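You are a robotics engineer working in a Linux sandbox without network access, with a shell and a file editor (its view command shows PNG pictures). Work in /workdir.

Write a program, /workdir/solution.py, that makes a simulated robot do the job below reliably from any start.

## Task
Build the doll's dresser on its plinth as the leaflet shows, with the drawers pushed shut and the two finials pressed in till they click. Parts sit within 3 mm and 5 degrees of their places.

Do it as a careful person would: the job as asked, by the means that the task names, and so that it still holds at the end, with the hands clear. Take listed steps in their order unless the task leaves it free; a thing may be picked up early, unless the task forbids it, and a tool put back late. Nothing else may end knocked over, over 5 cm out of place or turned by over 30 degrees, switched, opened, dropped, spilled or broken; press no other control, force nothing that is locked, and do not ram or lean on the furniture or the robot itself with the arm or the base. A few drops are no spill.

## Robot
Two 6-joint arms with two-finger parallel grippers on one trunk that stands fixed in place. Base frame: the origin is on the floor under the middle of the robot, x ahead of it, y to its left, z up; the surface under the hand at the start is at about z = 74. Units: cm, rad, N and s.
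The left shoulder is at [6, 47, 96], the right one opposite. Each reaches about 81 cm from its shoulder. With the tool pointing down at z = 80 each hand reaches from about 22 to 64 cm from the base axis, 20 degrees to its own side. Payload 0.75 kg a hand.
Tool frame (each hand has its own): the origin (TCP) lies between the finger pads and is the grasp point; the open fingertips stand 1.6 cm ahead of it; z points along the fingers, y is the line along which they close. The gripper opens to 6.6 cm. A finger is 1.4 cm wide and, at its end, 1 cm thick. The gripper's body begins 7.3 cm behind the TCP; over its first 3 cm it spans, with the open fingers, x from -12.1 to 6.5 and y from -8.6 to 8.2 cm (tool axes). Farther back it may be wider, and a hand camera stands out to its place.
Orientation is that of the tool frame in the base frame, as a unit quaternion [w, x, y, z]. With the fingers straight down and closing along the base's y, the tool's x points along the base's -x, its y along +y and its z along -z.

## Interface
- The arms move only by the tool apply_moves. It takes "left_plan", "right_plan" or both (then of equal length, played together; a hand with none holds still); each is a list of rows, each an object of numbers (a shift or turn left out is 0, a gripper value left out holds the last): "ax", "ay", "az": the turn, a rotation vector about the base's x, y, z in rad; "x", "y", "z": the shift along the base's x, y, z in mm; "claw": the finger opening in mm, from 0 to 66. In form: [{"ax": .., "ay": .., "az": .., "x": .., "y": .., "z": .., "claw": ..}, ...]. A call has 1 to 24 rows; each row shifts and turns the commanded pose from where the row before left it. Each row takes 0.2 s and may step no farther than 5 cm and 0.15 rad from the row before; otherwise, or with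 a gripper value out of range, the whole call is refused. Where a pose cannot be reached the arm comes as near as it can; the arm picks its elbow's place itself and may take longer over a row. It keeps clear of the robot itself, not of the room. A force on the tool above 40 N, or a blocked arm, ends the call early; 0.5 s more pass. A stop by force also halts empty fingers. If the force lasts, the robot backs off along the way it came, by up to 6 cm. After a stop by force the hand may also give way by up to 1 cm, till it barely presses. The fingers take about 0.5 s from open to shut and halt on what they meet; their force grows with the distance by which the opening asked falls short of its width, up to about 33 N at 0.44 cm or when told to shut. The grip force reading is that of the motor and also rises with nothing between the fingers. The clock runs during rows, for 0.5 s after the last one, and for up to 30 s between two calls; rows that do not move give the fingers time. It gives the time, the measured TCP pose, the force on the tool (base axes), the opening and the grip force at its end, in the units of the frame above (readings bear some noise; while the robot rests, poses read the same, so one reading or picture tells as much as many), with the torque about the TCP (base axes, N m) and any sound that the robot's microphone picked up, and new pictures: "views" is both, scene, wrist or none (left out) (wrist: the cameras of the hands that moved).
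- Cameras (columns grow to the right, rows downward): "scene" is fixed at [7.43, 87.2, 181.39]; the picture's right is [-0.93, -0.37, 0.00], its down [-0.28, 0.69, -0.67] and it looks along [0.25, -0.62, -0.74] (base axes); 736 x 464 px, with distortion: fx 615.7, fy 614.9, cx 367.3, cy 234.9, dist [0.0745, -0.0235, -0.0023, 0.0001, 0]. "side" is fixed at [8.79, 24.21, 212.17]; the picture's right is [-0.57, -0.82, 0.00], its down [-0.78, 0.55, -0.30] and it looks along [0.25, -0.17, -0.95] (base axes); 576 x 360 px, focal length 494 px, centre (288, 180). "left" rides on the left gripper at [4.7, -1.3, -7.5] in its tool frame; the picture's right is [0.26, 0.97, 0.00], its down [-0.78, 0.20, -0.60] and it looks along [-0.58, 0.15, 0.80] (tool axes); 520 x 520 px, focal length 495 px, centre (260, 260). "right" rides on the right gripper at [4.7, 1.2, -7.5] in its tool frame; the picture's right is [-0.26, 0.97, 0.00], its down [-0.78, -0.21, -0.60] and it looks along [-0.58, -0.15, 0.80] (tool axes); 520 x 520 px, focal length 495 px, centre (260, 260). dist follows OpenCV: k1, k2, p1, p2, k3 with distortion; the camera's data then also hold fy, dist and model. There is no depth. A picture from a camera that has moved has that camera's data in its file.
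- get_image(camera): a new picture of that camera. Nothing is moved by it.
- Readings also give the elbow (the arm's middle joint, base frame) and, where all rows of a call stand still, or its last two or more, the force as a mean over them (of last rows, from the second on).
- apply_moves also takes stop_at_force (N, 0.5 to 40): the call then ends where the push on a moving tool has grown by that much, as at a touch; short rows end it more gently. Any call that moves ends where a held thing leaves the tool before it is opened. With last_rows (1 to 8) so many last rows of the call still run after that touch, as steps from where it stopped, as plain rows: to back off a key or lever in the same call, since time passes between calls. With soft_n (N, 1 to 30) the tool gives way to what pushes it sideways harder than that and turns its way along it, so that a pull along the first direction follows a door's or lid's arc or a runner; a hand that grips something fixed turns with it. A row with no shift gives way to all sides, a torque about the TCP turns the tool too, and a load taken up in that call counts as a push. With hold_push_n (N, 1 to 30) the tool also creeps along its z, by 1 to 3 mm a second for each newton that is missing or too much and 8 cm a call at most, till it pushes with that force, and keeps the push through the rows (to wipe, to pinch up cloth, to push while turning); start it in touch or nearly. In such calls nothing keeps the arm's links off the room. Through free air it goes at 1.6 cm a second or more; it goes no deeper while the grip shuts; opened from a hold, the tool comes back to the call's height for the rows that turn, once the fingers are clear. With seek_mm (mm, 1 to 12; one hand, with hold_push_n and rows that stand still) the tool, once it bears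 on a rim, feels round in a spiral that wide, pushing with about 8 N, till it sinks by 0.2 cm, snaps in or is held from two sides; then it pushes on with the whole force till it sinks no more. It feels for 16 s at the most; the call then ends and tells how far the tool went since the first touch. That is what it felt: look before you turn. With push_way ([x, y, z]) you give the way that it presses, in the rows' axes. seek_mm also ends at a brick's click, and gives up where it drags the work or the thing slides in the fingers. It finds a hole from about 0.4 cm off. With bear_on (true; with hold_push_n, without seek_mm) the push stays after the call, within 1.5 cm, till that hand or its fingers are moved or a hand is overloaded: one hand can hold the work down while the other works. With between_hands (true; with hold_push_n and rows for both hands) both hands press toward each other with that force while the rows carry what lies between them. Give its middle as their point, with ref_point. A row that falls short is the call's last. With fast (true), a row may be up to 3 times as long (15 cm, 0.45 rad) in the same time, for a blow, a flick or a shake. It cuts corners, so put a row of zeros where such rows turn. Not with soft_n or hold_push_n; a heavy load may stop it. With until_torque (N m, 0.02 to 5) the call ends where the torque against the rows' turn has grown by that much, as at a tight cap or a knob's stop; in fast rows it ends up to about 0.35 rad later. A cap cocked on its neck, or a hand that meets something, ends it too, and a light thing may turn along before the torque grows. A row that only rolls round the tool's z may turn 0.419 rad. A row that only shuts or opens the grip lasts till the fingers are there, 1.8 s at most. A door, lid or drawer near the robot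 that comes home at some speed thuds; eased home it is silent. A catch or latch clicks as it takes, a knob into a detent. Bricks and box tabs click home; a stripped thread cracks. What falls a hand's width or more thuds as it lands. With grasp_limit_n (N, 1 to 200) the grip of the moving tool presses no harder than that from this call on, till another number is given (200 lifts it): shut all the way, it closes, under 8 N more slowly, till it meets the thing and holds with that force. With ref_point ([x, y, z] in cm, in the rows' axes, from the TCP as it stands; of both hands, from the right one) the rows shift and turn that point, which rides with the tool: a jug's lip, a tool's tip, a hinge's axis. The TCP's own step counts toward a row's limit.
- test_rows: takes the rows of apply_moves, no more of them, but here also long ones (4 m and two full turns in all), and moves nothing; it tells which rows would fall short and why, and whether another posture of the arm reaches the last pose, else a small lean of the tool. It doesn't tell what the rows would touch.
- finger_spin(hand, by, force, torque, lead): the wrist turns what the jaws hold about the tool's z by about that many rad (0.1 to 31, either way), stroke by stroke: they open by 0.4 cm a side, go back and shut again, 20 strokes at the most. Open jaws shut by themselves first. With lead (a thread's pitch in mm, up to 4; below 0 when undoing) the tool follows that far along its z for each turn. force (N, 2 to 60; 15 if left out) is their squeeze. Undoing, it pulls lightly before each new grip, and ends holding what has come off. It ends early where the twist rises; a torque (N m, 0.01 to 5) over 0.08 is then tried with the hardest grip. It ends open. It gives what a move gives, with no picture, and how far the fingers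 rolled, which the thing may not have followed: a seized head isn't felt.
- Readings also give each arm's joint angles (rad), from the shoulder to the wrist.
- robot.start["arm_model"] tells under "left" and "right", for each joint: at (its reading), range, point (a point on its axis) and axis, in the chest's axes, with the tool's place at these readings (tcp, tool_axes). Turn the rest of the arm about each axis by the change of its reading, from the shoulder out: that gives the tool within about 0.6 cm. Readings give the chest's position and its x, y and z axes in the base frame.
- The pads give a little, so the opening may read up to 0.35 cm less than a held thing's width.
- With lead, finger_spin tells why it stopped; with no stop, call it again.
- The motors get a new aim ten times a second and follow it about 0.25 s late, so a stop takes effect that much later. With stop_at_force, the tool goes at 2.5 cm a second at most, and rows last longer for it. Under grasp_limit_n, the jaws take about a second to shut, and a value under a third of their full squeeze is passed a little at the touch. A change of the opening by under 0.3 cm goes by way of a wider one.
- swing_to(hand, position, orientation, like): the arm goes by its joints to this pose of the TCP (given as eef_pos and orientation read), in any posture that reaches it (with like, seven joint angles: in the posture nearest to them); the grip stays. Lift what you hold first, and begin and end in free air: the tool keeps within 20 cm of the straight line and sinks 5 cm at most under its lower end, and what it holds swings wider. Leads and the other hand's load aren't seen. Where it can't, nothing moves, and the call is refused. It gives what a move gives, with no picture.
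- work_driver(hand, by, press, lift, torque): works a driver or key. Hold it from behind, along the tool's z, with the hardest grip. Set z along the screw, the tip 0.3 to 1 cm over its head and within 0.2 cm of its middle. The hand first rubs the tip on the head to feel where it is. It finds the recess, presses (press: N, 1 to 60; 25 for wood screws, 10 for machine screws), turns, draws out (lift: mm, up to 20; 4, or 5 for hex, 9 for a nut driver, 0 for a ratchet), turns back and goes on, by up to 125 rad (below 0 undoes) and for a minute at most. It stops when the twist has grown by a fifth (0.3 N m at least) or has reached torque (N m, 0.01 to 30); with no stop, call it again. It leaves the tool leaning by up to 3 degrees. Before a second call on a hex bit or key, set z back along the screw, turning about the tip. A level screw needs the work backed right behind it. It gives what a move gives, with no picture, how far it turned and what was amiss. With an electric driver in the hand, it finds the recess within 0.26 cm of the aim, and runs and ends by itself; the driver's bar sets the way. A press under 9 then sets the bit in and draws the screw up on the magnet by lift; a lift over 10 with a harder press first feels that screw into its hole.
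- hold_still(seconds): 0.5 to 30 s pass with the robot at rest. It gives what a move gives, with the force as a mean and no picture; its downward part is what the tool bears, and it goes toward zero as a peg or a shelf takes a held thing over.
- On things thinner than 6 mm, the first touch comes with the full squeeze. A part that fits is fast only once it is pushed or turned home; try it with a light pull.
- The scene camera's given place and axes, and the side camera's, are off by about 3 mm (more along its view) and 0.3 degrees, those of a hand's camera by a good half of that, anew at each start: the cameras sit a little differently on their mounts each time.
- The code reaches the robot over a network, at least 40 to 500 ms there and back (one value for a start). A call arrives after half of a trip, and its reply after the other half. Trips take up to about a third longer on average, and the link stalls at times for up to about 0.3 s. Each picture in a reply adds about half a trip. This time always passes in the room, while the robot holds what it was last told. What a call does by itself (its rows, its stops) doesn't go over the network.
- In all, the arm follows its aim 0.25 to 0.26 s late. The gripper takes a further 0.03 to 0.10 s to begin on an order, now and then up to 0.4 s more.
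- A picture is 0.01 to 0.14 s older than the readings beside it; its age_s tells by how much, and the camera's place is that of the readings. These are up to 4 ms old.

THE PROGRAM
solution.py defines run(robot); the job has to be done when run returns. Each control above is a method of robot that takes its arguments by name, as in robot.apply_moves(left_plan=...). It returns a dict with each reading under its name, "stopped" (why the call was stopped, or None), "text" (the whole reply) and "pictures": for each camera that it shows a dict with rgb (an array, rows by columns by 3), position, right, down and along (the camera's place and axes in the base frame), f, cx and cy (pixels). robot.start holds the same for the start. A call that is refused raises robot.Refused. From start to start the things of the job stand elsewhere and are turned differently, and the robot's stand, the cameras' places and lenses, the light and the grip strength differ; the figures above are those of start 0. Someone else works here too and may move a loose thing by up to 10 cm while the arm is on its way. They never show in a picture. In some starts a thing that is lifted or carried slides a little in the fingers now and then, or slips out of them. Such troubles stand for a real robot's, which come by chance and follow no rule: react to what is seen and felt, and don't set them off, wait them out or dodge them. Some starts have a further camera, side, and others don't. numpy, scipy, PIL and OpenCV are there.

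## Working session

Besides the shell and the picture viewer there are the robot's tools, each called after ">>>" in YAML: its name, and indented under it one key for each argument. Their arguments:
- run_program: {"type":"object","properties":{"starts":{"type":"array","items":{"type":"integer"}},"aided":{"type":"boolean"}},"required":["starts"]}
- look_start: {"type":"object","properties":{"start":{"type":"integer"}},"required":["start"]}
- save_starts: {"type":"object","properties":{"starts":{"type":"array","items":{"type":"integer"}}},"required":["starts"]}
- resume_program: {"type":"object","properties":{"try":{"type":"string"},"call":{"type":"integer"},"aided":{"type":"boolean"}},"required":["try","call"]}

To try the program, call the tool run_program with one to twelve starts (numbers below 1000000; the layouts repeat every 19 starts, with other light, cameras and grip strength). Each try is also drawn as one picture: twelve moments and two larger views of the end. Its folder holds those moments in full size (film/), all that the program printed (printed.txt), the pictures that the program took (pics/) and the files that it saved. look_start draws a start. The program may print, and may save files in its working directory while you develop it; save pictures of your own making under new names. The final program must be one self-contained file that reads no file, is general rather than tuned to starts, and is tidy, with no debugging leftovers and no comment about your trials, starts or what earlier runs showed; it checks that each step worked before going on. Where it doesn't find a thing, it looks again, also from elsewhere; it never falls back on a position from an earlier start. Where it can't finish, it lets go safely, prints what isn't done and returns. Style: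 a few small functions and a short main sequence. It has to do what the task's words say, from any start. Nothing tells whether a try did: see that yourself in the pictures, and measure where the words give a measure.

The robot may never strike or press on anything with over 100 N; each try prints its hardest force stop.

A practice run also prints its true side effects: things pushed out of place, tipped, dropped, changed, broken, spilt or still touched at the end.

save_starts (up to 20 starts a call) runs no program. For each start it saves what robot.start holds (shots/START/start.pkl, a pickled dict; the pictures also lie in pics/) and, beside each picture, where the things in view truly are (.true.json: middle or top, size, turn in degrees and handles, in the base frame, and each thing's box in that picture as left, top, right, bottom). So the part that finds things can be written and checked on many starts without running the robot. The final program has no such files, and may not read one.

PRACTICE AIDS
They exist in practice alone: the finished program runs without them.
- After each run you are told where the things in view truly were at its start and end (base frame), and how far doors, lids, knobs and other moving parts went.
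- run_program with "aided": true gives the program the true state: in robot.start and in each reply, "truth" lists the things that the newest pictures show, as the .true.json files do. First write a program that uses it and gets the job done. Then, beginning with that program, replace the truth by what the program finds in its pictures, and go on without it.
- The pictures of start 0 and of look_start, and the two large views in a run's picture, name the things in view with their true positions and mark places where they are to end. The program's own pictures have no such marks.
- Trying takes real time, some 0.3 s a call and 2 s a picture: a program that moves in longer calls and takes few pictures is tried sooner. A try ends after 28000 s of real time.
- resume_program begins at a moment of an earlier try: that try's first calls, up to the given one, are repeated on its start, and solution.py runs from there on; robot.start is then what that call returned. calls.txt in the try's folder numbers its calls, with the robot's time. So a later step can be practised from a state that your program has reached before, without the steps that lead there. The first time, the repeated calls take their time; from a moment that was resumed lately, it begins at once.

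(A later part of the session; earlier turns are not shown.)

```bash
cd /workdir && cat src/c_things.py src/d_arm.py
```

```text
# ---------------------------------------------------------------- things and steps

IN_PLACE = spread(.07, .07, .05, .015, .015, .012)
WOBBLY = spread(.09, .22, .05, .035, .02, .015)
IN_HOLDER = spread(.12, .12, .03, .02, .015, .02)
ON_MAT = spread(.5, .5, .04, .015, .015, .12)
ASTRAY = spread(.8, .8, .8, .15, .15, .15)
LET_GO = spread(.2, .2, .2, .04, .04, .04)
GRIPPED = spread(.2, .06, .2, .02, .06, .02)
ASKEW = spread(.6, .3, .6, .15, .15, .15)


class Thing:
    """Its pose is in the kit's frame or, while an arm holds it, in that tool's.
    Before each look it is believed to be at home, with the covariance doubt."""

    def __init__(self, name, at, doubt=None, holder=None):
        self.name, self.goal, self.width, self.redness, self.clicked = name, None, None, 0, False
        self.edges_in_view = self.edges_found = 0
        self.expect(at, doubt, holder)

    def expect(self, at, doubt, holder=None):
        self.pose, self.home, self.doubt, self.holder = at, at, doubt, holder

    def adopt(self, other):
        self.pose, self.edges_found, self.edges_in_view = other.pose, other.edges_found, other.edges_in_view

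    @property
    def lying(self):
        return self.doubt is ON_MAT

    @property
    def shape(self):
        return SHAPES[self.name]

    @property
    def where(self):
        return self.holder.where @ self.pose if self.holder else self.pose

    @property
    def enough_edges(self):
        return min(20, 2.7 * norm(self.shape.high - self.shape.low))

    @property
    def seen(self):
        return self.edges_found > max(.6 * self.enough_edges, .45 * self.edges_in_view)

    @property
    def clearly_seen(self):
        return self.edges_found > max(self.enough_edges, .62 * self.edges_in_view)

    @property
    def missed(self):
        return self.edges_in_view > 1.5 * self.enough_edges and self.edges_found < .35 * self.edges_in_view

    @property
    def merit(self):
        return 3 * self.edges_found - self.edges_in_view

    def fits_better_than(self, other):
        """Whether this pose of a thing is clearly the truer; it needs more edges if none speak against the other."""
        shares = [thing.edges_found / (thing.edges_in_view + 4) for thing in (self, other)]
        refuted = other.edges_in_view - other.edges_found > self.enough_edges / 2
        return self.merit > other.merit + self.enough_edges * (.5 if refuted else 4) and shares[0] > shares[1] + .1

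    def twists(self):
        return np.kron(np.eye(2), self.holder.where[:3, :3] if self.holder else np.eye(3))

    def from_home(self):
        return step_to(self.home, self.pose)

    def nudge(self, step):
        self.pose = moved(self.pose, step)


HOLDERS = [("plinth", 0, 0, .7), ("drawer shelf", -3.5, -18.2, 1.1), ("worktop", 5.2, -18.2, 1.3),
           ("back panel", 6.8, 25.5, 8.5), ("cornice", -11, -18.2, 1.3),
           *[("cupboard side", -16.35, y, 4.6) for y in (12.5, 17.2, 21.9)],
           *[("rack side", -16.6, y, 5.1) for y in (27, 31.5)],
           *[("plate shelf", x, y, 1.1) for x, y in ((-17.5, -18.2), (.9, 21.5))],
           *[("finial", x, -30.8, 1.84) for x in (.5, 6)]]
DRAWERS = ["red drawer", "blue drawer"]
KIT = collections.Counter([name for name, *_ in HOLDERS] + 2 * DRAWERS)

# A part goes in along `way` and meets its mates at each gate, a distance before its goal.
# One that is slid in is aimed `high`, since it would tip its mates by bearing down on them, and is
# let go `short` of the goal. A fingertip can push it home at `spot` on the part, with about `force`.
Step = collections.namedtuple("Step", "name goal way mates gates spot force short high", defaults=(1.5, 0, 0))
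STEPS = [
    *[Step("cupboard side", shift(-.35, y, 4.9), -Z, "plinth", [.9], (.8, 0, 3.5)) for y in POSTS],
    Step("drawer shelf", shift(-.35, 0, 4.92), X, "cupboard side", [4.5, 2.25], (-2.25, 1.6, 0), 0, 1.45, .08),
    Step("worktop", shift(0, 0, 8.9), -Z, "cupboard side", [.9], (-.4, 0, .5)),
    Step("back panel", shift(2.235, 0, 8.9), -Z, "worktop", [9, 4.8, .95], (0, 0, 8.5)),
    *[Step(name, shift(-.95, y, z), X, "cupboard side", [4.55], (-2.85, 0, 0), 0, 1.8, .08)
      for name, z in (("red drawer", 2.93), ("blue drawer", 6.75)) for y in (-3.1, 3.1)],
    *[Step("rack side", shift(.8, y, 13.4), -Z, "worktop", [.9], (0, 0, 4.9)) for y in POSTS[::2]],
    *[Step("plate shelf", shift(.8, 0, z), X, "rack side", [2.4, 1.2], (-1.2, 0, 0), 0, .65, .07) for z in (12.15, 14.95)],
    Step("cornice", shift(.8, 0, 17.9), -Z, "rack side", [.9], (0, 0, .5)),
    *[Step("finial", shift(.8, y, 19.16), -Z, "cornice", [.85], (0, 0, 1.6), 4) for y in (4, -4)],
]

# ---------------------------------------------------------------- arms

UPPER_ARM, FOREARM, HAND = np.array([5.955, 0, 30]), 30, 19.98
JOINT_RANGE = np.array([(-2.9, -1.7, .45, -2.9, .25, -2.9), (2.9, 1.22, 2.75, 2.9, 1.95, 2.9)])
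JOINT_STOPS = np.array([(-3, -1.725, .2, -3, .15, -3), (3, 1.245, 2.85, 3, 2.05, 3)])
STIFFNESS = np.array([5000, 26500, 22000, 1000, 4300, 900])
SAG_BY_LEVER = np.array([0, 1.85, 1.5, 9, 5.5, 0]) * 1e-4
FRICTION = np.array([5.3, 3.3, 4, 1.3, 1.2, 3.6]) * 1e-3
DRIFT = spread(.004, .006, .006, .012, .012, .012, .1, .1, .1)
OPEN, EMPTY = 6.6, .15


class Arm:
    """error: what to add to the six joint readings and to the shoulder's place to get the true ones.
    order: the joint angles last asked for, from which the soft joints rest off by sag, friction and trim.
    trim: what is learnt from the misses, in a lasting part and one for the present posture.
    snags: the tool's poses at which the hand has met something unforeseen."""

    def __init__(self, robot, name, kit):
        start, self.robot, self.name, self.kit = robot.start, robot, name, kit
        self.sign = -1 if name == "left" else 1
        self.base = inv(kit) @ shift(*start["chest position"]) @ shift(6, -47 * self.sign)
        self.error = self.home = np.zeros(9)
        self.doubt = spread(.015, .015, .02, .05, .05, .05, .6, .6, .6)
        self.other, self.order, self.trim, self.snags, self.clicked = None, None, np.zeros((2, 6)), [], False
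        self.read(start)
        mount = inv(kit @ self.where) @ camera_pose(start["pictures"][name])
        self.camera = Thing("camera", mount, spread(.15, .15, .2, .003, .003, .003), self)

    def read(self, reply):
        """Takes in the coarse joint readings, refined by the finer one of the tool's place."""
        coarse = np.delete(reply[self.name + "_joint angles"], 2)
        axes, places, T = self.chain(coarse)
        off = place(inv(self.kit), reply[self.name + "_eef_pos"]) + self.error[6:] - T[:3, 3]
        self.reading = coarse + np.linalg.pinv(np.cross(axes, T[:3, 3] - places).T) @ off
        self.opening = reply[self.name + "_opening"]
        self.where = self.tool(self.angles)

    @property
    def calibrated(self):
        return self.camera.pose is not self.camera.home

    @property
    def angles(self):
        return self.reading + self.error[:6]

    def chain(self, q):
        """The axes and places of the six joints at the angles q, and the tool's pose."""
        R, at = self.base[:3, :3], self.base[:3, 3] + self.error[6:] + np.zeros(np.shape(q)[:-1] + (3,))
        axes, places = [], []
        links = (0 * Z, UPPER_ARM, FOREARM * Z, 0 * Z, 0 * Z, HAND * Z)
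        for j, (axis, link) in enumerate(zip((self.sign * Z, Y, Y, self.sign * Z, Y, self.sign * Z), links)):
            R = R @ rotation(axis, q[..., j])
            axes.append(R @ axis)
            places.append(at)
            at = at + R @ link
        return np.stack(axes, -2), np.stack(places, -2), pose(at, R)

    def tool(self, q):
        return self.chain(q)[2]

    def solve(self, T):
        """The joint angles that bring the tool to T; not numbers where there are none."""
        T = inv(shift(*self.error[6:]) @ self.base) @ T
        x, y, z = np.moveaxis(T[..., :3, 3] - HAND * T[..., :3, 2], -1, 0)
        upper, kink = norm(UPPER_ARM), np.arctan2(UPPER_ARM[0], UPPER_ARM[2])
        bend = np.arccos(np.clip((x * x + y * y + z * z - upper ** 2 - FOREARM ** 2) / (2 * upper * FOREARM), -1, 1))
        waist = np.arctan2(y, x)
        lean = np.arctan2(np.hypot(x, y), z) - np.arctan2(FOREARM * np.sin(bend), upper + FOREARM * np.cos(bend))
        W = rotation(Y, -lean - bend) @ rotation(Z, -waist) @ T[..., :3, :3]
        q = np.stack([self.sign * waist, lean - kink, bend + kink, self.sign * np.arctan2(W[..., 1, 2], W[..., 0, 2]),
                      np.arccos(np.clip(W[..., 2, 2], -1, 1)), self.sign * np.arctan2(W[..., 2, 1], -W[..., 2, 0])], -1)
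        return np.where(((q > JOINT_STOPS[0]) & (q < JOINT_STOPS[1])).all(-1, keepdims=True), q, np.nan)

    def twists(self):
        """How the tool shifts and turns with each of the nine errors."""
        axes, places, T = self.chain(self.angles)
        return np.c_[np.c_[np.cross(axes, T[:3, 3] - places), axes].T, np.eye(6, 3)]

    def from_home(self):
        return self.error - self.home

    def nudge(self, step):
        self.error = self.error + step
        self.where = self.tool(self.angles)

    def parts(self):
        """What the cameras may see of this hand."""
        fingers = [Thing((name, side), shift(y=side * self.opening / 2), holder=self)
                   for name in ("fingertip", "finger") for side in (-1, 1)]
        return fingers + [Thing("hand", np.eye(4), holder=self)]

    def sag(self, q):
        """How far the arm's weight turns each joint from its order."""
        axes, places, T = self.chain(q)
        hand = T[..., None, :3, :] @ (-.8, 0, -10, 1) - places
        forearm, upper_arm = [(places[..., [j], :] - places) * (np.arange(6) < j)[:, None] for j in (3, 2)]
        return SAG_BY_LEVER * (np.cross(1.1 * hand + forearm + upper_arm, -Z) * axes).sum(-1)

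    def at_ease(self):
        """The order under which the joints stay where they are and push nowhere."""
        return self.reading - self.sag(self.angles) - self.trim.sum(0)

    def get_in_step(self):
        """Makes the standing order known again, as it is not at the start or after a stop."""
        if self.order is None:
            order = self.at_ease()
            T = self.kit @ shift(*-self.error[6:]) @ self.tool(order)
            try:
                self.read(self.robot.swing_to(
                    hand=self.name, position=T[:3, 3].tolist(), like=np.insert(order, 2, 0).tolist(),
                    orientation=np.roll(Rotation.from_matrix(T[:3, :3]).as_quat(), 1).tolist()))
                self.order = order
            except self.robot.Refused:
                self.order = self.reading

    def rows(self, orders):
        """The rows of apply_moves that lead from the standing order through these."""
        poses, rows = self.kit @ self.tool(np.vstack([self.order, orders])), []
        for A, B in zip(poses, poses[1:]):
            step = step_to(A, B)
            count = int(max(norm(step[:3]) / 4.9, norm(step[3:]) / .145)) + 1
            row = step * (10, 10, 10, 1, 1, 1) / count
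            rows += [dict(zip(("x", "y", "z", "ax", "ay", "az"), row.tolist()))] * count
        return rows

    def snag(self, what):
        self.order, self.trim = None, self.trim * [[1], [0]]
        self.snags.append(self.where)
        return Mishap(f"the {self.name} arm {what}")

    def dislike(self, T):
        """What tool poses cost for being like those at which the hand has snagged."""
        return sum(3 * np.exp(-np.square((T - snag)[:, :3] / (.35, .35, .35, 6)).sum((1, 2))) for snag in self.snags)

    def send(self, orders, opening=None, wait=1, **options):
        """Fingers that are to close do so at once, fingers that are to open only at the end."""
        self.get_in_step()
        rows = self.rows(orders) + [{"x": 0}] * wait
        if opening is not None:
            first = 0 if opening < self.opening else len(rows) - wait - 1
            rows[first:] = [dict(row, claw=10 * opening) for row in rows[first:]]
        for part in np.array_split(rows, (len(rows) + 23) // 24):
            before, self.order = self.reading, None
            reply = self.robot.apply_moves(**{self.name + "_plan": list(part)}, **options)
            self.read(reply)
            self.other.read(reply)
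            self.clicked |= bool(re.search("heard.*(snap|click)", reply["text"]))
            self.doubt = self.doubt + DRIFT * norm((self.reading - before) * (1, 1, 1, .5, .5, .5))
            if reply["stopped"] or "out of reach" in reply["text"]:
                raise self.snag(f"stopped: {reply['stopped'] or 'out of reach'}")
        self.order = orders[-1]

    def follow(self, path, force=None, opening=None):
        """Moves through true joint angles, a row each, leading each joint by its friction.
        With a force, it ends pushing so; without, it is in free air and learns its trim."""
        path, rows = np.vstack([self.angles, path]), np.arange(len(path))
        heading = np.clip((path[np.minimum(rows + 3, len(rows))] - path[np.maximum(rows - 4, 0)]) / .002, -1, 1)
        sag = self.sag(path[1:])
        self.trim[1] *= np.exp(-norm(path[-1] - path[0]) / .4)
        orders = path[1:] - self.error[:6] - sag - self.trim.sum(0) + (FRICTION + .4 * abs(sag)) * heading
        if force is not None:
            orders += (rows[:, None] + 1) / len(rows) * (force @ self.twists()[:3, :6]) / STIFFNESS
        self.send(orders, opening)
        if norm(step_to(self.where, self.tool(path[-1]))[:3]) > 1.5:
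            raise self.snag("was held up")
        if force is None:
            miss = np.clip(self.angles - path[-1], -.012, .012)
            self.trim = self.trim + [.1 * miss * (abs(heading[-1]) == 1), .4 * miss]

    def line(self, pace, T, *onward):
        """The joint path of a straight move to T, in rows of about pace, and of a row to each onward pose."""
        step = step_to(self.where, T)
        count = int(max(norm(step[:3]), 12 * norm(step[3:])) / pace) + 2
        path = self.solve(np.array([moved(self.where, step * share) for share in eased(count)] + [*onward]))
        path = np.vstack([path[:-1][np.isfinite(path[:-1, 0])], path[-1]])
        if not (abs(np.diff(np.vstack([self.angles, path]), axis=0)) < .5).all():
            raise Mishap(f"the {self.name} arm cannot go straight there")
        return path

    def go(self, T, opening=None):
        self.follow(self.line(.7, T), opening=opening)

    def slide(self, T, force=0 * Z):
        """Moves slowly and straight while in touch with something."""
        self.follow(self.line(.3, T), force)

    def weave(self, T):
        """Slides along x to T, swaying sideways and up and down, so that edges that bear on each other slip past."""
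        step, phases = step_to(self.where, T), np.linspace(0, 2 * np.pi, 46)
        poses = [shift(0, .21 * np.sin(2 * a), .19 * np.sin(4.5 * a)) @ moved(self.where, step * min(a / 2.5, 1)) for a in phases]
        self.follow(self.line(.3, *poses), 0 * Z)

    def run_up(self, T, way, within, opening=None, length=.65):
        """Comes to T along way, and again till the readings show the tool on that line."""
        for attempt in range(5):
            self.follow(self.line(.5, *[shift(*-way * length * k) @ T for k in (1, .7, .4, .15, 0)]), opening=opening)
            miss, opening = step_to(self.where, T), None
            if norm(miss[:3]) > (.65 if attempt else 1):
                raise self.snag("does not get there")
            if norm(np.r_[np.cross(miss[:3], way), 4 * miss[3:]]) < within * (1 + attempt / 5):
                return

    def grip(self, opening, **options):
        self.send([self.at_ease()], opening, wait=4, **options)


def eased(count):
    share = np.arange(1, count + 1) / count
    return share - np.sin(2 * np.pi * share) / (2 * np.pi) * .5
```

```bash
cd /workdir && cat src/i_skills.py
```

```text
# ---------------------------------------------------------------- looking for parts

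LOOKOUTS = [(-7, 22), (-7, -24), (-9, 3), (-7, -8), (4, 20), (4, -20), (-18, 26), (-18, -26), (-18, 0), (6, 0),
            (-4, 38), (-4, -38)]
FROM_ABOVE, FROM_ASIDE, FROM_LEVEL = np.array([(-.5, -.3, 1), (-1, -.4, .5), (-.7, -1, .2)])


def check(cell, *arms):
    """Looks; a part that has gone from its place on the mat is sought in the same pictures."""
    cell.look(*arms)
    cell.seek([part for part in cell.parts if part.missed and part.lying])


def look_down_on(cell, x, y):
    """Looks at a place of the mat with the nearer of the free hands."""
    arm = min(cell.arms, key=lambda arm: abs(arm.base[1, 3] - y) + 100 * bool(cell.load(arm)))
    posture = viewpoint(cell, arm, np.array([x, y, 0.]), FROM_ABOVE * (1, arm.sign, 1), (34, 40))
    go_to_work(cell, arm, [arm.tool(posture)], OPEN)
    check(cell, arm)
    if not arm.calibrated:
        cell.calibrate(*cell.views)
    cell.search()


def view_closely(cell, point, bearing=0):
    """Looks at a point with each free hand, from its own side."""
    free = [arm for arm in cell.arms if not cell.load(arm)]
    for arm in free:
        other, side = arm.other, place(turn(Z, bearing), (-1, -arm.sign, 1.1))
        beside = arm_balls(other, other.angles, OPEN, cell.load(other))
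        travel(cell, arm, viewpoint(cell, arm, point, side, (25, 30, 35), beside, keenness=5), OPEN)
    check(cell, *free)


def best_rival(cell, part, guesses):
    """The part as it best fits the last pictures, when tried in these poses."""
    return cell.fitting(cell.views, [Thing(part.name, T, 4 * part.doubt, part.holder) for T in guesses], but=part)[0]


def refind(cell, part, guesses, clearly=True):
    """Tries other poses for a part whose edges fit the last pictures poorly; tells whether it is seen then."""
    if not part.clearly_seen:
        best = best_rival(cell, part, [part.pose, *guesses])
        if (best.clearly_seen if clearly else best.seen) and best.fits_better_than(part):
            part.adopt(best)
    return part.seen


def follow_clues(cell):
    """Takes up to three close looks, each from other sides, at the places where lost parts may lie."""
    for bearing in (0, *dice.permutation((-35, 35))):
        if cell.lost and cell.clues:
            point = cell.clues.pop()
            cell.clues = [clue for clue in cell.clues if norm(clue - point) > 4]
            with contextlib.suppress(Mishap):
                view_closely(cell, point, bearing)
                cell.search()
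            cell.clues = cell.clues or [point]
    cell.clues = []


def survey(cell):
    """Looks over the mat, place by place, till all parts are known and both cameras are calibrated."""
    for x, y in LOOKOUTS:
        if all(arm.calibrated for arm in cell.arms):
            follow_clues(cell)
            if not cell.lost:
                return
        look_down_on(cell, x, y)


def go_watched(cell, arm, poses, point, opening=None):
    """Takes an arm to the first of its working poses, and the other hand's camera to where it sees a point.
    A held finial shows past the fingers only to a level look."""
    watcher, load, postures = arm.other, cell.load(arm), arm.solve(np.array(poses))
    side, keenness = (FROM_LEVEL, 5) if load and load.name == "finial" else (FROM_ASIDE, 2)
    if not np.isfinite(postures).all():
        raise Mishap(f"that is out of the {arm.name} arm's reach")

    def watch():
        beside = arm_balls(arm, [*postures[::-1], arm.angles], OPEN, load)
        view = viewpoint(cell, watcher, point, side * (1, watcher.sign, 1), (20, 24, 29, 35), beside, keenness)
        travel(cell, watcher, view, OPEN)

    try:
        watch()
        travel(cell, arm, postures[0], opening)
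    except Mishap:
        travel(cell, watcher, RESTING)
        travel(cell, arm, postures[0], opening)
        with contextlib.suppress(Mishap):
            watch()


def slips(part):
    """The poses in the hand to which a part is likely to have slid or swung."""
    slides = [shift(x, 0, z) for x, z in ((.6, 0), (-.6, 0), (0, .6), (0, 1.2), (.6, .8), (-.6, .8))]
    swings = [turn(Y, angle) for angle in both(5, 10, 16, 23, 31, 40, 50, 62, 75, 90)]
    askew = part.home[:3, :3] @ skew(part.name, inv(part.home))
    squarings = [moved(np.eye(4), np.r_[0, 0, 0, -share * askew]) for share in (.5, 1) if part.doubt is ASKEW]
    return [shift(*PAD) @ slip @ shift(*-PAD) @ part.home for slip in squarings + slides + swings]


def check_hold(cell, part, *arms, most=1.5):
    """Finds how a part sits in the fingers, by these arms' cameras or both; it may have slid by so much at most."""
    if part.holder.opening < EMPTY:
        raise Mishap(f"the {part.name} has slipped out of the fingers")
    check(cell, *arms or cell.arms)
    if not refind(cell, part, slips(part)) and part.edges_in_view > 1.5 * part.enough_edges:
        raise Mishap(f"the {part.name} is not to be seen in the {part.holder.name} hand")
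    slip, part.home = norm(part.from_home() * (1, 1, 1, 4, 4, 4)), part.pose
    if slip > most:
        raise Mishap(f"the {part.name} has shifted in the fingers")


def study_hold(cell, part, lean):
    """Finds a part that may have slid far in the fingers, by the other hand's look at the plane in which it slides."""
    arm, watcher = part.holder, part.holder.other
    natural = unit(FROM_ASIDE * (1, 2 * watcher.sign, 1))
    side = arm.where[:3, 1] * np.sign(arm.where[:3, 1] @ natural) + lean * natural
    beside = arm_balls(arm, arm.angles, OPEN)
    travel(cell, watcher, viewpoint(cell, watcher, part.where[:3, 3], side, (26, 31, 37), beside, keenness=5), OPEN)
    check(cell, *cell.arms)
    best, axes = best_rival(cell, part, [part.pose, *slips(part)]), np.eye(3)[abs(part.pose[1, :3]) < .7]
    for axis in [*axes, *axes]:
        slid = best_rival(cell, part, [best.pose @ shift(*far * axis) for far in both(.7, 1.4, 2.1, 2.8, 3.6)])
        best = slid if slid.merit > best.merit + part.enough_edges / 2 else best
    if best.merit > part.merit + part.enough_edges / 2:
        part.adopt(best)
    if not part.seen:
        raise Mishap(f"the {part.name} is not to be seen in the {arm.name} hand")
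    part.home = part.pose


# ---------------------------------------------------------------- handling

GENTLY, FIRMLY = 8, 200


def take(cell, part, leg, then=()):
    """Closes a hand on a part, where it lies or where the other hand holds it."""
    arm, planned, name = leg.arm, part.where, part.name

    def tool(before):
        return part.where @ leg.tool @ shift(z=-before)

    go_to_work(cell, arm, [tool(BACK_OFF), tool(0), *then], OPEN)
    for _ in range(3):
        if part.holder:
            check_hold(cell, part)
        else:
            check(cell, arm)
            cell.seek([part] if part in cell.parts and not part.seen else [])
        if part not in cell.parts or part.name != name or norm(step_to(planned, part.where) * (1, 1, 1, 6, 6, 6)) > 2:
            raise Mishap(f"the {name} is not where it was")
        if norm(step_to(arm.where, tool(BACK_OFF))[:3]) < 1:
            break
        arm.go(tool(BACK_OFF))
    askew = norm(skew(name, leg.tool))
    may_jam = askew > .06 and leg.width < 1
    arm.run_up(tool(1.5), tool(0)[:3, 2], .17 - .3 * askew, clear_of(leg.width + may_jam))
    arm.slide(tool(0))
    if norm(step_to(arm.where, tool(0))[:3]) > .45:
        raise arm.snag(f"does not get its fingers round the {name}")
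    arm.grip(0, grasp_limit_n=GENTLY if may_jam else FIRMLY)
    if not leg.width - .4 < arm.opening < leg.width + .7:
        raise Mishap(f"the fingers closed to {arm.opening} cm on the {name}")


def back_off(arm, width):
    arm.grip(clear_of(width))
    arm.slide(arm.where @ shift(z=-1.2))
    arm.go(arm.where @ shift(z=1.2 - BACK_OFF))


def hold(part, leg):
    part.expect(inv(leg.tool), ASKEW if norm(skew(part.name, leg.tool)) > .06 else GRIPPED, leg.arm)
    part.width, leg.arm.clicked = leg.width, False


def pick_up(cell, part, leg, berth):
    lift = shift(*-berth.way * berth.length)
    take(cell, part, leg, [lift @ part.where @ leg.tool])
    hold(part, leg)
    leg.arm.slide(lift @ leg.arm.where)
    if part.doubt is ASKEW:
        leg.arm.grip(0, grasp_limit_n=FIRMLY)
        check_hold(cell, part, leg.arm, most=3)


def let_go(part):
    arm = part.holder
    part.expect(part.where, LET_GO)
    part.clicked = arm.clicked
    back_off(arm, part.width)


def meeting(cell, part, leg):
    """The holder's joint angles at which the other hand can best take the part over."""
    giver, count = part.holder, 6000
    tools = np.array([inv(part.pose), leg.tool])
    middle = np.mean([arm.base[:3, 3] for arm in cell.arms], 0)
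    at = np.c_[dice.uniform(-17, -8, count), middle[1] + dice.uniform(-8, 8, count), dice.uniform(9, 20, count)]
    poses = pose(at, Rotation.random(count, random_state=dice).as_matrix()) @ shift(*-tools[:, :3, 3].mean(0))
    visits = [(arm, arm.solve(poses @ tool @ shift(z=-back))) for arm, tool in zip((giver, leg.arm), tools) for back in (0, BACK_OFF)]
    cost = sum(strain(q) + .05 * np.square(np.nan_to_num(q[:, 3])) for _, q in visits) + at[:, 2] / 10
    cost += sum(np.maximum((poses @ tool @ arm.camera.pose)[:, 2, 2] + .4, 0) for arm, tool in zip((giver, leg.arm), tools))
    best = np.argsort(cost)[:min(200, np.isfinite(cost).sum())]
    if len(best):
        gaps = [room_for_arm(arm, q[best], OPEN, cell.obstacles()) for arm, q in visits]
        gaps.append(room(place(poses[best], part.shape.points), 0, cell.obstacles()))
        gaps.append(.8 + ball_gaps(arm_balls(giver, visits[0][1][best], clear_of(part.width)),
                                   arm_balls(leg.arm, visits[2][1][best], clear_of(leg.width))).diagonal())
        cost = cost[best] + tightness(np.min(gaps, 0), 1.8, 3)
        if np.isfinite(cost).any():
            return visits[0][1][best[cost.argmin()]]
    raise Mishap(f"the hands cannot meet with the {part.name}")


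def hand_over(cell, part, leg):
    giver, width = part.holder, part.width
    go_to_work(cell, giver, [giver.tool(meeting(cell, part, leg))])
    check_hold(cell, part, giver)
    take(cell, part, leg)
    hold(part, leg)
    back_off(giver, width)


def lay_down(cell, part, berth, look=True):
    arm = part.holder

    def tool(above):
        return shift(z=above) @ berth.pose @ inv(part.pose)

    go_to_work(cell, arm, [tool(berth.length), tool(0) @ shift(z=-BACK_OFF), tool(0)])
    if look:
        check_hold(cell, part, arm, most=1)
    with contextlib.suppress(*[Mishap] * (not look)):
        arm.go(tool(.5))
        arm.slide(tool(-.15))
    let_go(part)
    part.expect(pose((*part.pose[:2, 3], berth.pose[2, 3]), berth.pose[:3, :3]), ON_MAT)


# ---------------------------------------------------------------- joining

FINGERTIPS = np.array([(x, y, 1.6) for x in both(.6) for y in both(.85)])
PEEP = 3.5


def mates(cell, step):
    return [part for part in cell.parts if part.name == step.mates and part.goal is not None]


def joints(cell, step):
    """For each mate of a step, the point where the part will first touch it, and how far that lies off its place."""
    for mate in mates(cell, step):
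        point = np.clip(place(inv(mate.goal), step.goal[:3, 3] - 10 * step.way), mate.shape.low, mate.shape.high)
        yield place(mate.goal, point), place(mate.pose, point) - place(mate.goal, point)


def mates_offset(cell, step):
    return np.mean([off for _, off in joints(cell, step)], 0)


def still_to_go(cell, part, step):
    """How far the part is from home along its way, at the joint where it is farthest."""
    return max((point + off - place(part.where @ inv(step.goal), point)) @ step.way for point, off in joints(cell, step))


def short_of_goal(part, step):
    return step_to(part.where, step.goal)[:3] @ step.way


def in_line(cell, part, step):
    """Whether a part lies in its joints, be it not yet home."""
    aside = np.cross(step_to(step.goal, part.where)[:3] - mates_offset(cell, step), step.way)
    askew = np.cross(part.where[:3, 2], Z) if part.name == "finial" else step_to(step.goal, part.where)[3:]
    return norm(aside) < .4 and norm(askew) < .13 and -.35 < still_to_go(cell, part, step) < step.gates[-1] - .2


def found_in_joints(cell, part, step):
    """Seeks a part in the last pictures along the line on which it goes in."""
    return refind(cell, part, [shift(*-step.way * back) @ step.goal for back in (0, .4, .8, 1.3, 1.8)])


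def watch_joint(cell, part, step):
    """Looks at a held part and at its mates, which one that is slid in may have tipped back.
    Gives the share of the mates that are not found."""
    for mate in mates(cell, step):
        mate.pose = mate.home
    check_hold(cell, part, most=.7)
    for mate in mates(cell, step) if step.way[0] else ():
        heel = mate.goal @ shift(mate.shape.high[0], 0, mate.shape.low[2] + .9)
        refind(cell, mate, [heel @ turn(Y, angle) @ inv(heel) @ mate.goal for angle in (3, 6, 9, 12, 15)], clearly=False)
    return np.mean([mate.missed for mate in mates(cell, step)])


def check_joint(cell, part, step):
    if watch_joint(cell, part, step) == 1:
        raise Mishap(f"the {step.mates} is not in its place")


def tool_for(part, step, before, aside=0):
    """The tool's pose at which a held part is so far before its goal."""
    return shift(*aside - step.way * before) @ step.goal @ inv(part.pose)


def pass_gate(cell, part, step, gate):
    """Pushes a held part through a gate; where it sticks, it is drawn back and aimed a little otherwise, most so
    along the hand camera's line of sight. Past the first gate the mates lean sideways as the part leads them,
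    so it follows them that way no longer."""
    arm, first = part.holder, gate == step.gates[0]
    length = .65 if first else min(.65, step.gates[0] - gate - .8)
    sight = first * unit(part.where[:3, 3] - arm.camera.where[:3, 3])
    for attempt, farther in enumerate((0, 0, -.15, .15, 0, -.3, .3)):
        offset = mates_offset(cell, step) * (1 if first else np.maximum(step.way, Z))
        aside = offset + step.high * Z + (farther * sight + dice.normal(0, .025 * min(attempt, 3), 3)) * (1 - abs(step.way))
        arm.run_up(tool_for(part, step, gate + .35, aside), step.way, .07 if first else .16, length=length)
        for depth in (.5, .8):
            (arm.weave if "shelf" in part.name and not first else arm.slide)(tool_for(part, step, gate - depth, aside))
            if arm.clicked:
                return
            tipped = watch_joint(cell, part, step) >= (.5 if step.way[0] and attempt < 3 else 1)
            left = still_to_go(cell, part, step)
            if left < gate - .3 and not tipped:
                return
            if tipped or left > gate - .05 or (mates_offset(cell, step) - offset) @ step.way > .3:
                break
        arm.slide(tool_for(part, step, gate + .6, aside))
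        check_joint(cell, part, step)
    raise Mishap(f"the {part.name} does not go in")


def fit_in(cell, part, step):
    """Leads a held part through its gates, while the other hand's camera watches too, and lets go."""
    arm, last = part.holder, tool_for(part, step, step.short)
    mouth = step.goal[:3, 3] + step.way * ((part.shape.starts @ step.way).max() - step.gates[0])
    stops = [step.gates[0] + above for above in (5, 3.2) if step.way[2] and part.shape.high[1] > 5]
    stops = [stop for stop in stops if np.isfinite(strain(arm.solve(tool_for(part, step, stop))))][:1] + [step.gates[0] + 1.2]
    go_watched(cell, arm, [*[tool_for(part, step, stop) for stop in stops], last @ shift(z=-BACK_OFF), last], mouth)
    check_joint(cell, part, step)
    for stop in stops[1:]:
        arm.go(tool_for(part, step, stop))
        check_joint(cell, part, step)
    for gate in step.gates:
        if still_to_go(cell, part, step) > gate - .3:
            pass_gate(cell, part, step, gate)
    rest = still_to_go(cell, part, step) - step.short
    end = tool_for(part, step, short_of_goal(part, step) - rest - .12, step.high / 2 * Z)
    if rest > .1 and not arm.clicked:
        (arm.weave if "shelf" in part.name else arm.slide)(end)
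    for force in (2, 4, 6) if part.name == "finial" else ():
        if not arm.clicked:
            arm.slide(end, force * step.way)
    let_go(part)


@functools.cache
def pokes():
    """Poses of a shut hand that points more or less along z and has the foremost bit of its tips at the origin."""
    turns = np.array([turn(Z, bearing) @ turn(Y, tilt) @ turn(Z, roll - bearing) for tilt in range(0, 60, 12)
                      for bearing in range(0, 360, 30 if tilt else 360) for roll in range(0, 360, 30)])
    corners = place(turns, FINGERTIPS)
    weights = np.exp(corners[..., 2:] / .3)
    foremost = np.c_[((weights * corners).sum(1) / weights.sum(1))[:, :2], corners[..., 2].max(1)]
    return pose(-foremost) @ turns


def press(cell, part, step, force):
    """Pushes a part home with shut fingers, after a look between them."""
    facing = turn(Y, 90 if step.way[0] else 180) @ pokes()

    def tool(part_at, before):
        return shift(*place(part_at, step.spot) - before * step.way) @ facing

    options = []
    for arm in cell.arms:
        start, end = arm.solve(tool(part.where, 2.5)), arm.solve(tool(step.goal, .5))
        cost = strain(start) + 3 * strain(end) + .4 * abs(np.nan_to_num(start) - arm.angles).sum(1)
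        cost += 5 - 5 * facing[:, :3, 2] @ step.way + 2 * step.way[0] * abs(facing[:, 2, 2])
        fine = np.isfinite(cost)
        cost[fine] += tightness(room_for_arm(arm, start[fine], PEEP, cell.obstacles()), .5, 1.5)
        cost[fine] += tightness(room_for_arm(arm, end[fine], 0, cell.obstacles(but=part) + [Thing(part.name, step.goal)]), .2, .5)
        options.append((cost.min(), arm, cost.argmin()))
    cost, arm, choice = min(options, key=lambda option: option[0])
    if not np.isfinite(cost):
        raise Mishap(f"no fingertip gets at the {part.name}")
    facing, arm.clicked = facing[choice], False
    go_watched(cell, arm, [tool(part.where, 2.5), tool(step.goal, 0)], place(part.where, step.spot), PEEP)
    check(cell, *cell.arms)
    arm.run_up(tool(part.where, .6), step.way, .12, 0)
    arm.slide(tool(shift(*mates_offset(cell, step) * (1 - abs(step.way))) @ step.goal, -.15), force * step.way)
    arm.slide(shift(*-step.way) @ arm.where)
    arm.go(tool(step.goal, 2.5 + short_of_goal(part, step)), PEEP)
    part.pose, part.clicked = step.goal, part.clicked or arm.clicked


def plan_shove(cell, part, length):
    """The arm, the way and the tool's poses for pushing a part along the mat to where it has more room."""
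    things, points = cell.obstacles(but=part), place(part.where, part.shape.points)
    middle, options = points.mean(0), [(np.inf, None, None, None)]
    stops = [(-1.5, 3, PEEP, [part]), (-1.5, 0, 0, [part]), (length / 3, 0, 0, []), (length - .4, 0, 0, []), (length - 1.5, 3, 0, [])]
    for axis, arm in itertools.product(np.vstack([part.where[:3, :3].T, -part.where[:3, :3].T]), cell.arms):
        way = unit(axis * (1, 1, 0))
        swept = points + np.linspace(0, length, 9)[:, None, None] * way
        if abs(axis[2]) < .7 and room(swept, 0, things).min() > -.25 and on_mat(middle + length * way, -2):
            rear = middle + ((points - middle) @ way).min() * way
            tools = shift(*rear[:2], max(middle[2] - .5, points[:, 2].min() + .2)) @ turn(Y, 180) @ pokes()
            route = np.array([shift(*ahead * way + above * Z) @ tools for ahead, above, _, _ in stops])
            postures = arm.solve(route)
            cost = strain(postures).max(0) + 3 * tools[:, 2, 2] + cell.setbacks * dice.random()
            cost -= 5 * room(swept[-1, :, None], 0, things[2:]).mean()
            for q, (_, _, opening, ahead) in zip(postures, stops):
                fine = np.isfinite(cost)
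                cost[fine] += tightness(room_for_arm(arm, q[fine], opening, things + ahead), .03, .5)
            options.append((cost.min(), arm, way, route[:, cost.argmin()]))
    cost, *how = min(options, key=lambda option: option[0])
    if not np.isfinite(cost):
        raise Mishap(f"the {part.name} can be neither gripped nor pushed as it lies")
    return how


def shove(cell, part, length=4):
    """Pushes a part that the fingers cannot get round with their shut tips, and looks where it has got to."""
    arm, way, route = plan_shove(cell, part, length)
    go_to_work(cell, arm, route, PEEP)
    check(cell, arm)
    if part in cell.parts:
        arm.run_up(route[1], -Z, .2, 0, length=2.5)
        for T in route[3:]:
            arm.slide(T)
        part.expect(shift(*length * way) @ part.pose, ON_MAT)
        view_closely(cell, part.where[:3, 3])
        cell.seek([part] if part in cell.parts and not part.clearly_seen else [])
```

```bash
cd /workdir && cat src/j_main.py src/g_room.py
```

```text
# ---------------------------------------------------------------- the job

ATTEMPTS, ROUNDS = 8, 60


def loose(cell, name):
    return [part for part in cell.parts if part.name == name and part.goal is None]


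def choose(cell, step):
    """The best plan for one of the loose parts of the step's kind, or else for a thing in its way."""
    parts = cell.held or loose(cell, step.name)
    if not parts:
        raise Mishap(f"no {step.name} is to be seen")
    for askew in (False, True):
        options = [plan(cell, part, step, askew) if part.name == step.name else plan_aside(cell, part) for part in parts]
        best = min(options, key=lambda option: option.cost)
        if not np.isfinite(best.cost) and not askew and (hindrance := in_the_way(cell, parts, step)):
            best = plan_aside(cell, parts[0] if cell.held else hindrance)
        if np.isfinite(best.cost):
            break
    return best


def clear_lane(cell, step):
    """Lays aside what lies on the mat where the fingers need room to lead a part in."""
    lane = place(step.goal, step.spot) - np.outer(range(6), step.way)
    for part in [part for part in cell.parts if part.lying and room(lane[None], 3.6, [part]) < 0]:
        aside = plan_aside(cell, part)
        if np.isfinite(aside.cost):
            pick_up(cell, part, aside.leg, way_up(part))
            lay_down(cell, part, aside.then)


def bring(cell, step):
    """Takes a loose part of the step's kind to its place, regripping it on the way as needed."""
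    for turns in range(12):
        if not cell.held:
            survey(cell)
            if not turns:
                clear_lane(cell, step)
        cost, part, leg, then = choose(cell, step)
        if not np.isfinite(cost):
            if not part.holder:
                shove(cell, part)
            raise Mishap(f"the {part.name} could not be brought to its place as it lay")
        if not part.holder:
            pick_up(cell, part, leg, way_out(part, step))
            continue
        hold(part, leg)
        if then is None:
            fit_in(cell, part, step)
            return part
        (hand_over if isinstance(then, Leg) else lay_down)(cell, part, then)
    raise Mishap(f"the {step.name} gets no nearer")


def seat(cell, part, step):
    """Looks whether a part that was let go in its joints is home, and pushes it there if it isn't."""
    for attempt in range(6):
        part.home = shift(*-step.way * short_of_goal(part, step)) @ step.goal
        part.doubt = WOBBLY + spread(*.25 * step.way, 0, 0, 0)
        part.pose = part.home if part.name == "finial" else part.pose
        check(cell, *cell.arms)
        if not part.clearly_seen or attempt == 2:
            view_closely(cell, step.goal[:3, 3])
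            if not found_in_joints(cell, part, step):
                part.expect(part.pose, ASKEW)
                cell.seek([] if refind(cell, part, []) else [part])
        if part not in cell.parts or not in_line(cell, part, step):
            raise Mishap(f"the {part.name} is not in its joints")
        home = max(still_to_go(cell, part, step), short_of_goal(part, step)) < .15
        if part.clicked or home and (part.name != "finial" or attempt > 3):
            part.home = part.goal = step.goal
            part.doubt = WOBBLY
            return
        part.home = part.pose
        press(cell, part, step, step.force + attempt * max(step.force / 2, .4))
    raise Mishap(f"the {part.name} does not go home")


def inspect(cell):
    """Looks the dresser over; a part that has come out of its place counts as loose again."""
    view_closely(cell, Z * max(part.goal[2, 3] for part in cell.parts if part.goal is not None) / 2)
    built = [(step, cell.built(step)) for step in STEPS if cell.built(step)]
    for step, part in built:
        if found_in_joints(cell, part, step) and short_of_goal(part, step) > .2:
            part.expect(part.pose, LET_GO)
            part.goal, part.clicked = None, False
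    cell.seek([part for _, part in built if part.missed])


def put_aside(cell, part):
    aside = plan_aside(cell, part)
    if not np.isfinite(aside.cost):
        raise Mishap(f"there is no room to lay the {part.name} down")
    lay_down(cell, part, aside.then, look=False)


def make_sure_of(cell, part, step):
    """Leaves a held part in its joints, or draws it clear and looks at it; if that fails, it is laid down."""
    arm = part.holder
    if part.name == step.name and (arm.clicked or in_line(cell, part, step)):
        let_go(part)
        return
    if norm(part.where[:3, 3] - step.goal[:3, 3]) < step.gates[0] + 5:
        for length in (step.gates[0] + 1.2 - short_of_goal(part, step), -3 * step.way[2]):
            with contextlib.suppress(Mishap):
                arm.slide(shift(*-step.way * max(length, 0)) @ arm.where)
    for lean in (.5, 3):
        with contextlib.suppress(Mishap):
            study_hold(cell, part, lean)
            return
    put_aside(cell, part)


def recover(cell, step):
    """Gets the hands clear of what they touch after a mishap, and makes sure of what they hold."""
    cell.forget([part for part in cell.held if part.holder.opening < EMPTY])
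    for arm in [arm for arm in cell.arms if not cell.load(arm)]:
        with contextlib.suppress(Mishap):
            if room_for_arm(arm, arm.angles[None], arm.opening, cell.obstacles() + cell.held) < .8:
                back_off(arm, arm.opening)
            if cell.setbacks > 1:
                travel(cell, arm, RESTING)
    for part in cell.held:
        make_sure_of(cell, part, step)


def advance(cell):
    """Does the first step of the leaflet that is still open."""
    if cell.setbacks:
        recover(cell, cell.open_steps[0])
    if any(part.missed and part.goal is not None for part in cell.parts):
        inspect(cell)
    step = cell.open_steps[0]
    started = [part for part in loose(cell, step.name) if not part.holder and in_line(cell, part, step)]
    seat(cell, started[0] if started else bring(cell, step), step)


def set_up(robot):
    """Finds the kit by the first camera that shows it, or gives None."""
    cameras = [name for name in ("scene", "side", "left", "right") if name in robot.start["pictures"]]
    for name in 2 * cameras:
        kit = find_kit(robot.get_image(camera=name)["pictures"][name])
        if kit is not None:
            return Cell(robot, kit)


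def stand_clear(cell):
    """Lays down what is still held, and takes both hands away."""
    for _ in range(3):
        with contextlib.suppress(Mishap, cell.robot.Refused):
            if cell.open_steps:
                recover(cell, cell.open_steps[0])
            for part in cell.held:
                put_aside(cell, part)
            for arm in cell.arms:
                travel(cell, arm, RESTING)
            return


def build(cell):
    for _ in range(ROUNDS):
        try:
            if cell.open_steps:
                advance(cell)
            if not cell.open_steps:
                inspect(cell)
            cell.setbacks = 0
        except (Mishap, cell.robot.Refused) as trouble:
            print(f"Trying again: {trouble}.")
            cell.setbacks += 1
        if cell.setbacks == ATTEMPTS or not (cell.setbacks or cell.open_steps):
            return


def run(robot):
    cell = set_up(robot)
    if cell is None:
        print("Nothing is done: the kit is not to be seen.")
        return
    build(cell)
    stand_clear(cell)
    left = ", ".join(step.name for step in cell.open_steps)
    print(f"Not done: {left}." if left else "The dresser is built.")

# ---------------------------------------------------------------- keeping clear

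BODY_BALLS = np.array([*[(-.4, y, -8.6, 2.9) for y in (-6, -3, 0, 3, 6)], (-9, 0, -11.3, 4), (-5, 0, -11.5, 2.6),
                       (-1, 0, -12, 3.8), (0, 0, -16, 3.8), (0, 0, -20, 4)])
RAIL_RIM = np.array([(x, y, z) for x, z in ((3, -7.7), (3, -8.7), (3, -9.7), (-2.9, -7.7), (-2.9, -9.7))
                     for y in np.linspace(-8, 8, 15)])
FINGER_BALLS = np.array([(0, .45, 1, .85), (0, .45, -.3, .9), (.1, 1.3, -2.2, 1.9), (-.4, 1.6, -5.3, 2.8)])
FINGER_POINTS = np.vstack([skin((-.65, .65, 0, .9, -.5, 1.6), .55), skin((-1.15, 1.35, .25, 2.3, -2.7, -1.1), .7),
                           skin((-2.7, 1.6, .25, 2.9, -4.3, -3.4), .9)])


def on_both_fingers(rows, opening):
    """Points or balls of one finger, for both fingers at each opening."""
    half = np.asarray(opening, float)[..., None, None] / 2 * np.eye(rows.shape[1])[1]
    return np.concatenate([rows + half, (rows + half) * (1, -1, 1, 1)[:rows.shape[1]]], -2)


def hand_balls(arm, T, opening, fingers=FINGER_BALLS):
    """The middles and radii of balls that cover the hand at each tool pose."""
    body = np.vstack([BODY_BALLS, (5.3, 1.4 * arm.sign, -8.2, 1.5)])
    balls = np.concatenate([np.broadcast_to(body, (len(T), *body.shape)),
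                            on_both_fingers(fingers, np.broadcast_to(opening, len(T)))], 1)
    return place(T, balls[..., :3]), balls[0, :, 3]


def link_balls(places):
    shoulder, elbow, wrist = places[:, 1], places[:, 2], places[:, 4]
    balls = [shoulder + k * (elbow - shoulder) for k in (.35, .55, .8, 1)] + [elbow + k * (wrist - elbow) for k in np.arange(1, 7) / 7]
    return np.stack(balls, 1), np.array([6] * 4 + [4.5] * 6)


def arm_balls(arm, q, opening, load=None, **fingers):
    _, places, T = arm.chain(np.reshape(q, (-1, 6)))
    pieces = [hand_balls(arm, T, opening, **fingers), link_balls(places)]
    if load:
        points = skin(np.ravel([load.shape.low, load.shape.high], "F"), 2.5)
        pieces.append((place(T @ load.pose, points), np.zeros(len(points))))
    return np.concatenate([middles for middles, _ in pieces], 1), np.concatenate([radii for _, radii in pieces])


def ball_gaps(first, second):
    """The gap between each set of balls of the first and each of the second."""
    (a, a_radii), (b, b_radii) = first, second
    flat_a, flat_b = np.float32(a.reshape(-1, 3)), np.float32(b.reshape(-1, 3))
    squares = np.square(flat_a).sum(1)[:, None] + np.square(flat_b).sum(1) - 2 * flat_a @ flat_b.T
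    distances = np.sqrt(np.maximum(squares, 0)).reshape(*a.shape[:2], *b.shape[:2])
    return ((distances - np.float32(b_radii)).min(3) - a_radii[:, None]).min(1)


def room(points, radii, things, far=3):
    """For each set of balls, the gap to the nearest of the things' boxes."""
    radii, flat = np.broadcast_to(radii, points.shape[:2]).ravel(), np.float32(points.reshape(-1, 3))
    gaps, axes = np.full(len(flat), float(far)), flat.T.copy()
    for thing in things:
        corners, near = place(thing.where, thing.shape.starts), np.arange(len(flat))
        for axis in (2, 1, 0):
            near = near[abs(axes[axis, near] - (corners[:, axis].max() + corners[:, axis].min()) / 2)
                        < np.ptp(corners[:, axis]) / 2 + far + radii[near]]
        local = place(inv(thing.where), flat[near]).T.copy()
        for box in thing.shape.boxes if len(near) else ():
            out = abs(local - box.mean(1)[:, None]) - np.diff(box) / 2
            distance = np.sqrt(np.square(np.maximum(out, 0)).sum(0)) + np.minimum(out.max(0), 0)
            gaps[near] = np.minimum(gaps[near], distance - radii[near])
    return gaps.reshape(points.shape[:2]).min(1)


FINE_FINGERS = np.vstack([np.c_[FINGER_POINTS, np.zeros(len(FINGER_POINTS))], FINGER_BALLS[-1:]])


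def room_for_arm(arm, q, opening, things):
    """The gap between the arm and the things, or the arm's own links, at each posture."""
    if not len(q):
        return np.zeros(0)
    points, radii = arm_balls(arm, q, opening, fingers=FINE_FINGERS)
    hand, links = points[:, :len(BODY_BALLS) + 1], points[:, -10:-3]
    own = norm(hand[:, :, None] - links[:, None], axis=3) - radii[:hand.shape[1], None] - radii[-10:-3]
    points, radii = np.hstack([points, place(arm.tool(q), RAIL_RIM)]), np.r_[radii, [.6] * len(RAIL_RIM)]
    return np.minimum(room(points, radii, things), own.min((1, 2)) + 1)


def strain(q):
    """What a posture costs for being near the joints' limits."""
    margin = np.minimum(q - JOINT_RANGE[0], JOINT_RANGE[1] - q)
    return np.where(margin > 0, 8 * np.square(np.maximum(.35 - margin, 0)), np.inf).sum(-1)


def tightness(gap, least, enough):
    return np.where(gap < least, np.inf, 2 * np.square(np.maximum(1 - gap / enough, 0)))


def way_through(cell, arm, goal, opening, narrows=0):
    """Joint waypoints from where the arm is to goal that keep clear of everything, or None.
    The gap that the way has at an end must widen from narrows cm off that end on."""
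    load, other, opening = cell.load(arm), arm.other, min(arm.opening, OPEN if opening is None else opening)
    things = cell.obstacles() + [part for part in cell.parts if part.holder is other]
    in_the_way = arm_balls(other, other.angles, other.opening)

    def gaps(q):
        found = np.minimum(room_for_arm(arm, q, opening, things), ball_gaps(arm_balls(arm, q, opening, load), in_the_way)[:, 0] - 1.4)
        return np.minimum(found, room(place(arm.tool(q) @ load.pose, load.shape.points), 0, things)) if load else found

    if not ball_gaps(arm_balls(arm, goal, opening, load), in_the_way).item() > .7:
        return None
    ends = np.array([arm.angles, goal])
    end_gaps, end_places = np.minimum(gaps(ends), 2), arm.tool(ends)[:, :3, 3]

    def clear(q):
        from_ends = np.maximum(norm(arm.tool(q)[:, None, :3, 3] - end_places, axis=2) - narrows, 0)
        return gaps(q) > np.minimum((end_gaps - .25 + .2 * from_ends).min(1), 2)

    def sweep(a, b):
        return abs(a - b) @ (55, 55, 40, 15, 20, 8)

    lifts = [shift(-back, 0, up) for back in (0, 4, 10) for up in (0, 3, 7, 13, 20)][1:]
    lifts += [turn(Z, way) @ shift(out, 0, up) @ turn(Z, -way) for way in range(0, 360, 60) for out, up in ((2, 4), (4, 10))]
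    near = [arm.solve(np.array([lift @ T for lift in lifts] + [T @ shift(z=-k) for k in (3, 7)])) for T in arm.tool(ends)]
    raised = [np.r_[q[0], lean, bend, q[3:]] for q in ends for lean in (.3, -.1, -.5) for bend in (1.2, 1.6)]
    anywhere = ends[0] + dice.random((80, 1)) * (ends[1] - ends[0]) + dice.normal((0, -.25, .1, 0, 0, 0), .25, (80, 6))
    nodes = np.vstack(near + [raised, anywhere])
    nodes = nodes[np.isfinite(strain(nodes))]
    nodes = np.vstack([ends, nodes[clear(nodes)]])
    lengths, failures, checked = sweep(nodes[:, None], nodes) + 6, np.zeros(len(nodes)), set()
    for _ in range(250):
        before = dijkstra(lengths + (lengths > 0) * failures ** 2, indices=1, return_predecessors=True)[1]
        if before[0] < 0:
            break
        route = [0]
        while route[-1] != 1:
            route.append(before[route[-1]])
        for a, b in set(zip(route, route[1:])) - checked:
            if not clear(np.linspace(nodes[a], nodes[b], int(lengths[a, b] / 1.3))).all():
                lengths[a, b] = lengths[b, a] = 0
                failures[[a, b]] += 1
                break
            checked.add((a, b))
        else:
            return nodes[route]


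def travel(cell, arm, goal, opening=None):
    """Takes an arm through free air to the joint angles goal; after setbacks also slowly by a narrow way."""
    for narrows in sorted({0, 5 * cell.setbacks}):
        if (waypoints := way_through(cell, arm, goal, opening, narrows)) is not None:
            break
    else:
        raise Mishap(f"no free way for the {arm.name} arm")
    pace, path = (1, .04) if narrows else (2.2, .09) if cell.load(arm) else (3.5, .12), []
    for a, b in zip(waypoints, waypoints[1:]):
        poses = arm.tool(np.linspace(a, b, 9))
        length = sum(abs(step_to(A, B)) for A, B in zip(poses, poses[1:]))
        count = int(1.4 * max(norm(length[:3]) / pace[0], norm(length[3:]) / pace[1], abs(b - a).max() / .2)) + 2
        path += [a + share * (b - a) for share in eased(count)] + [b]
    arm.follow(path, opening=opening)


RESTING = np.array([.3, -.35, 1.9, 0, 1.5, .3])


def go_to_work(cell, arm, poses, opening=None):
    """Takes an arm to the first of the poses in which it will work; an idle other arm makes room first."""
    other, postures = arm.other, arm.solve(np.array(poses))
    if not np.isfinite(postures).all():
        raise Mishap(f"that is out of the {arm.name} arm's reach")
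    gap = ball_gaps(arm_balls(arm, postures, OPEN, cell.load(arm)), arm_balls(other, other.angles, OPEN)).min()
    if not cell.load(other) and (gap < 4.5 or way_through(cell, arm, postures[0], opening) is None):
        travel(cell, other, RESTING)
    travel(cell, arm, postures[0], opening)


def viewpoint(cell, arm, target, from_side, distances, beside=None, keenness=2):
    """Joint angles from which the arm's camera sees target past the balls beside, preferably from from_side."""
    choices = np.array(list(itertools.product(range(0, 360, 15), range(10, 90, 12), range(0, 360, 45), distances)))
    bearing, rise, roll, distance = choices.T
    cameras = shift(*target) @ turn(Z, bearing) @ turn(Y, 90 + rise) @ turn(Z, roll) @ pose(-distance[:, None] * Z)
    q = arm.solve(cameras @ inv(arm.camera.pose))
    cost = strain(q) + distance / 8 + .3 * abs(np.nan_to_num(q) - arm.angles).sum(1)
    cost += keenness * norm(cameras[:, :3, 2] + unit(from_side), axis=1)
    reached = np.isfinite(cost)
    if beside and reached.any():
        cost[reached] += tightness(ball_gaps(arm_balls(arm, q[reached], OPEN), beside).min(1), 3.8, 8)
    best = np.argsort(cost)[:min(500, np.isfinite(cost).sum())]
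    cost = cost[best] + tightness(room_for_arm(arm, q[best], OPEN, cell.obstacles()), 2, 3)
    if beside and len(best):
        marks = target + 2.5 * np.vstack([0 * Z, np.eye(3), -np.eye(3), 2 * Y, -2 * Y])
        rays = marks[:, None] + np.linspace(.05, .9, 12)[:, None] * (cameras[best, None, None, :3, 3] - marks[:, None])
        blocked = ball_gaps((rays.reshape(-1, 12, 3), np.zeros(12)), (beside[0][:1], beside[1])) < 0
        cost += 4 * blocked.reshape(len(best), -1).mean(1)
    if not np.isfinite(cost).any():
        raise Mishap(f"no view for the {arm.name} camera")
    return q[best[cost.argmin()]]
```

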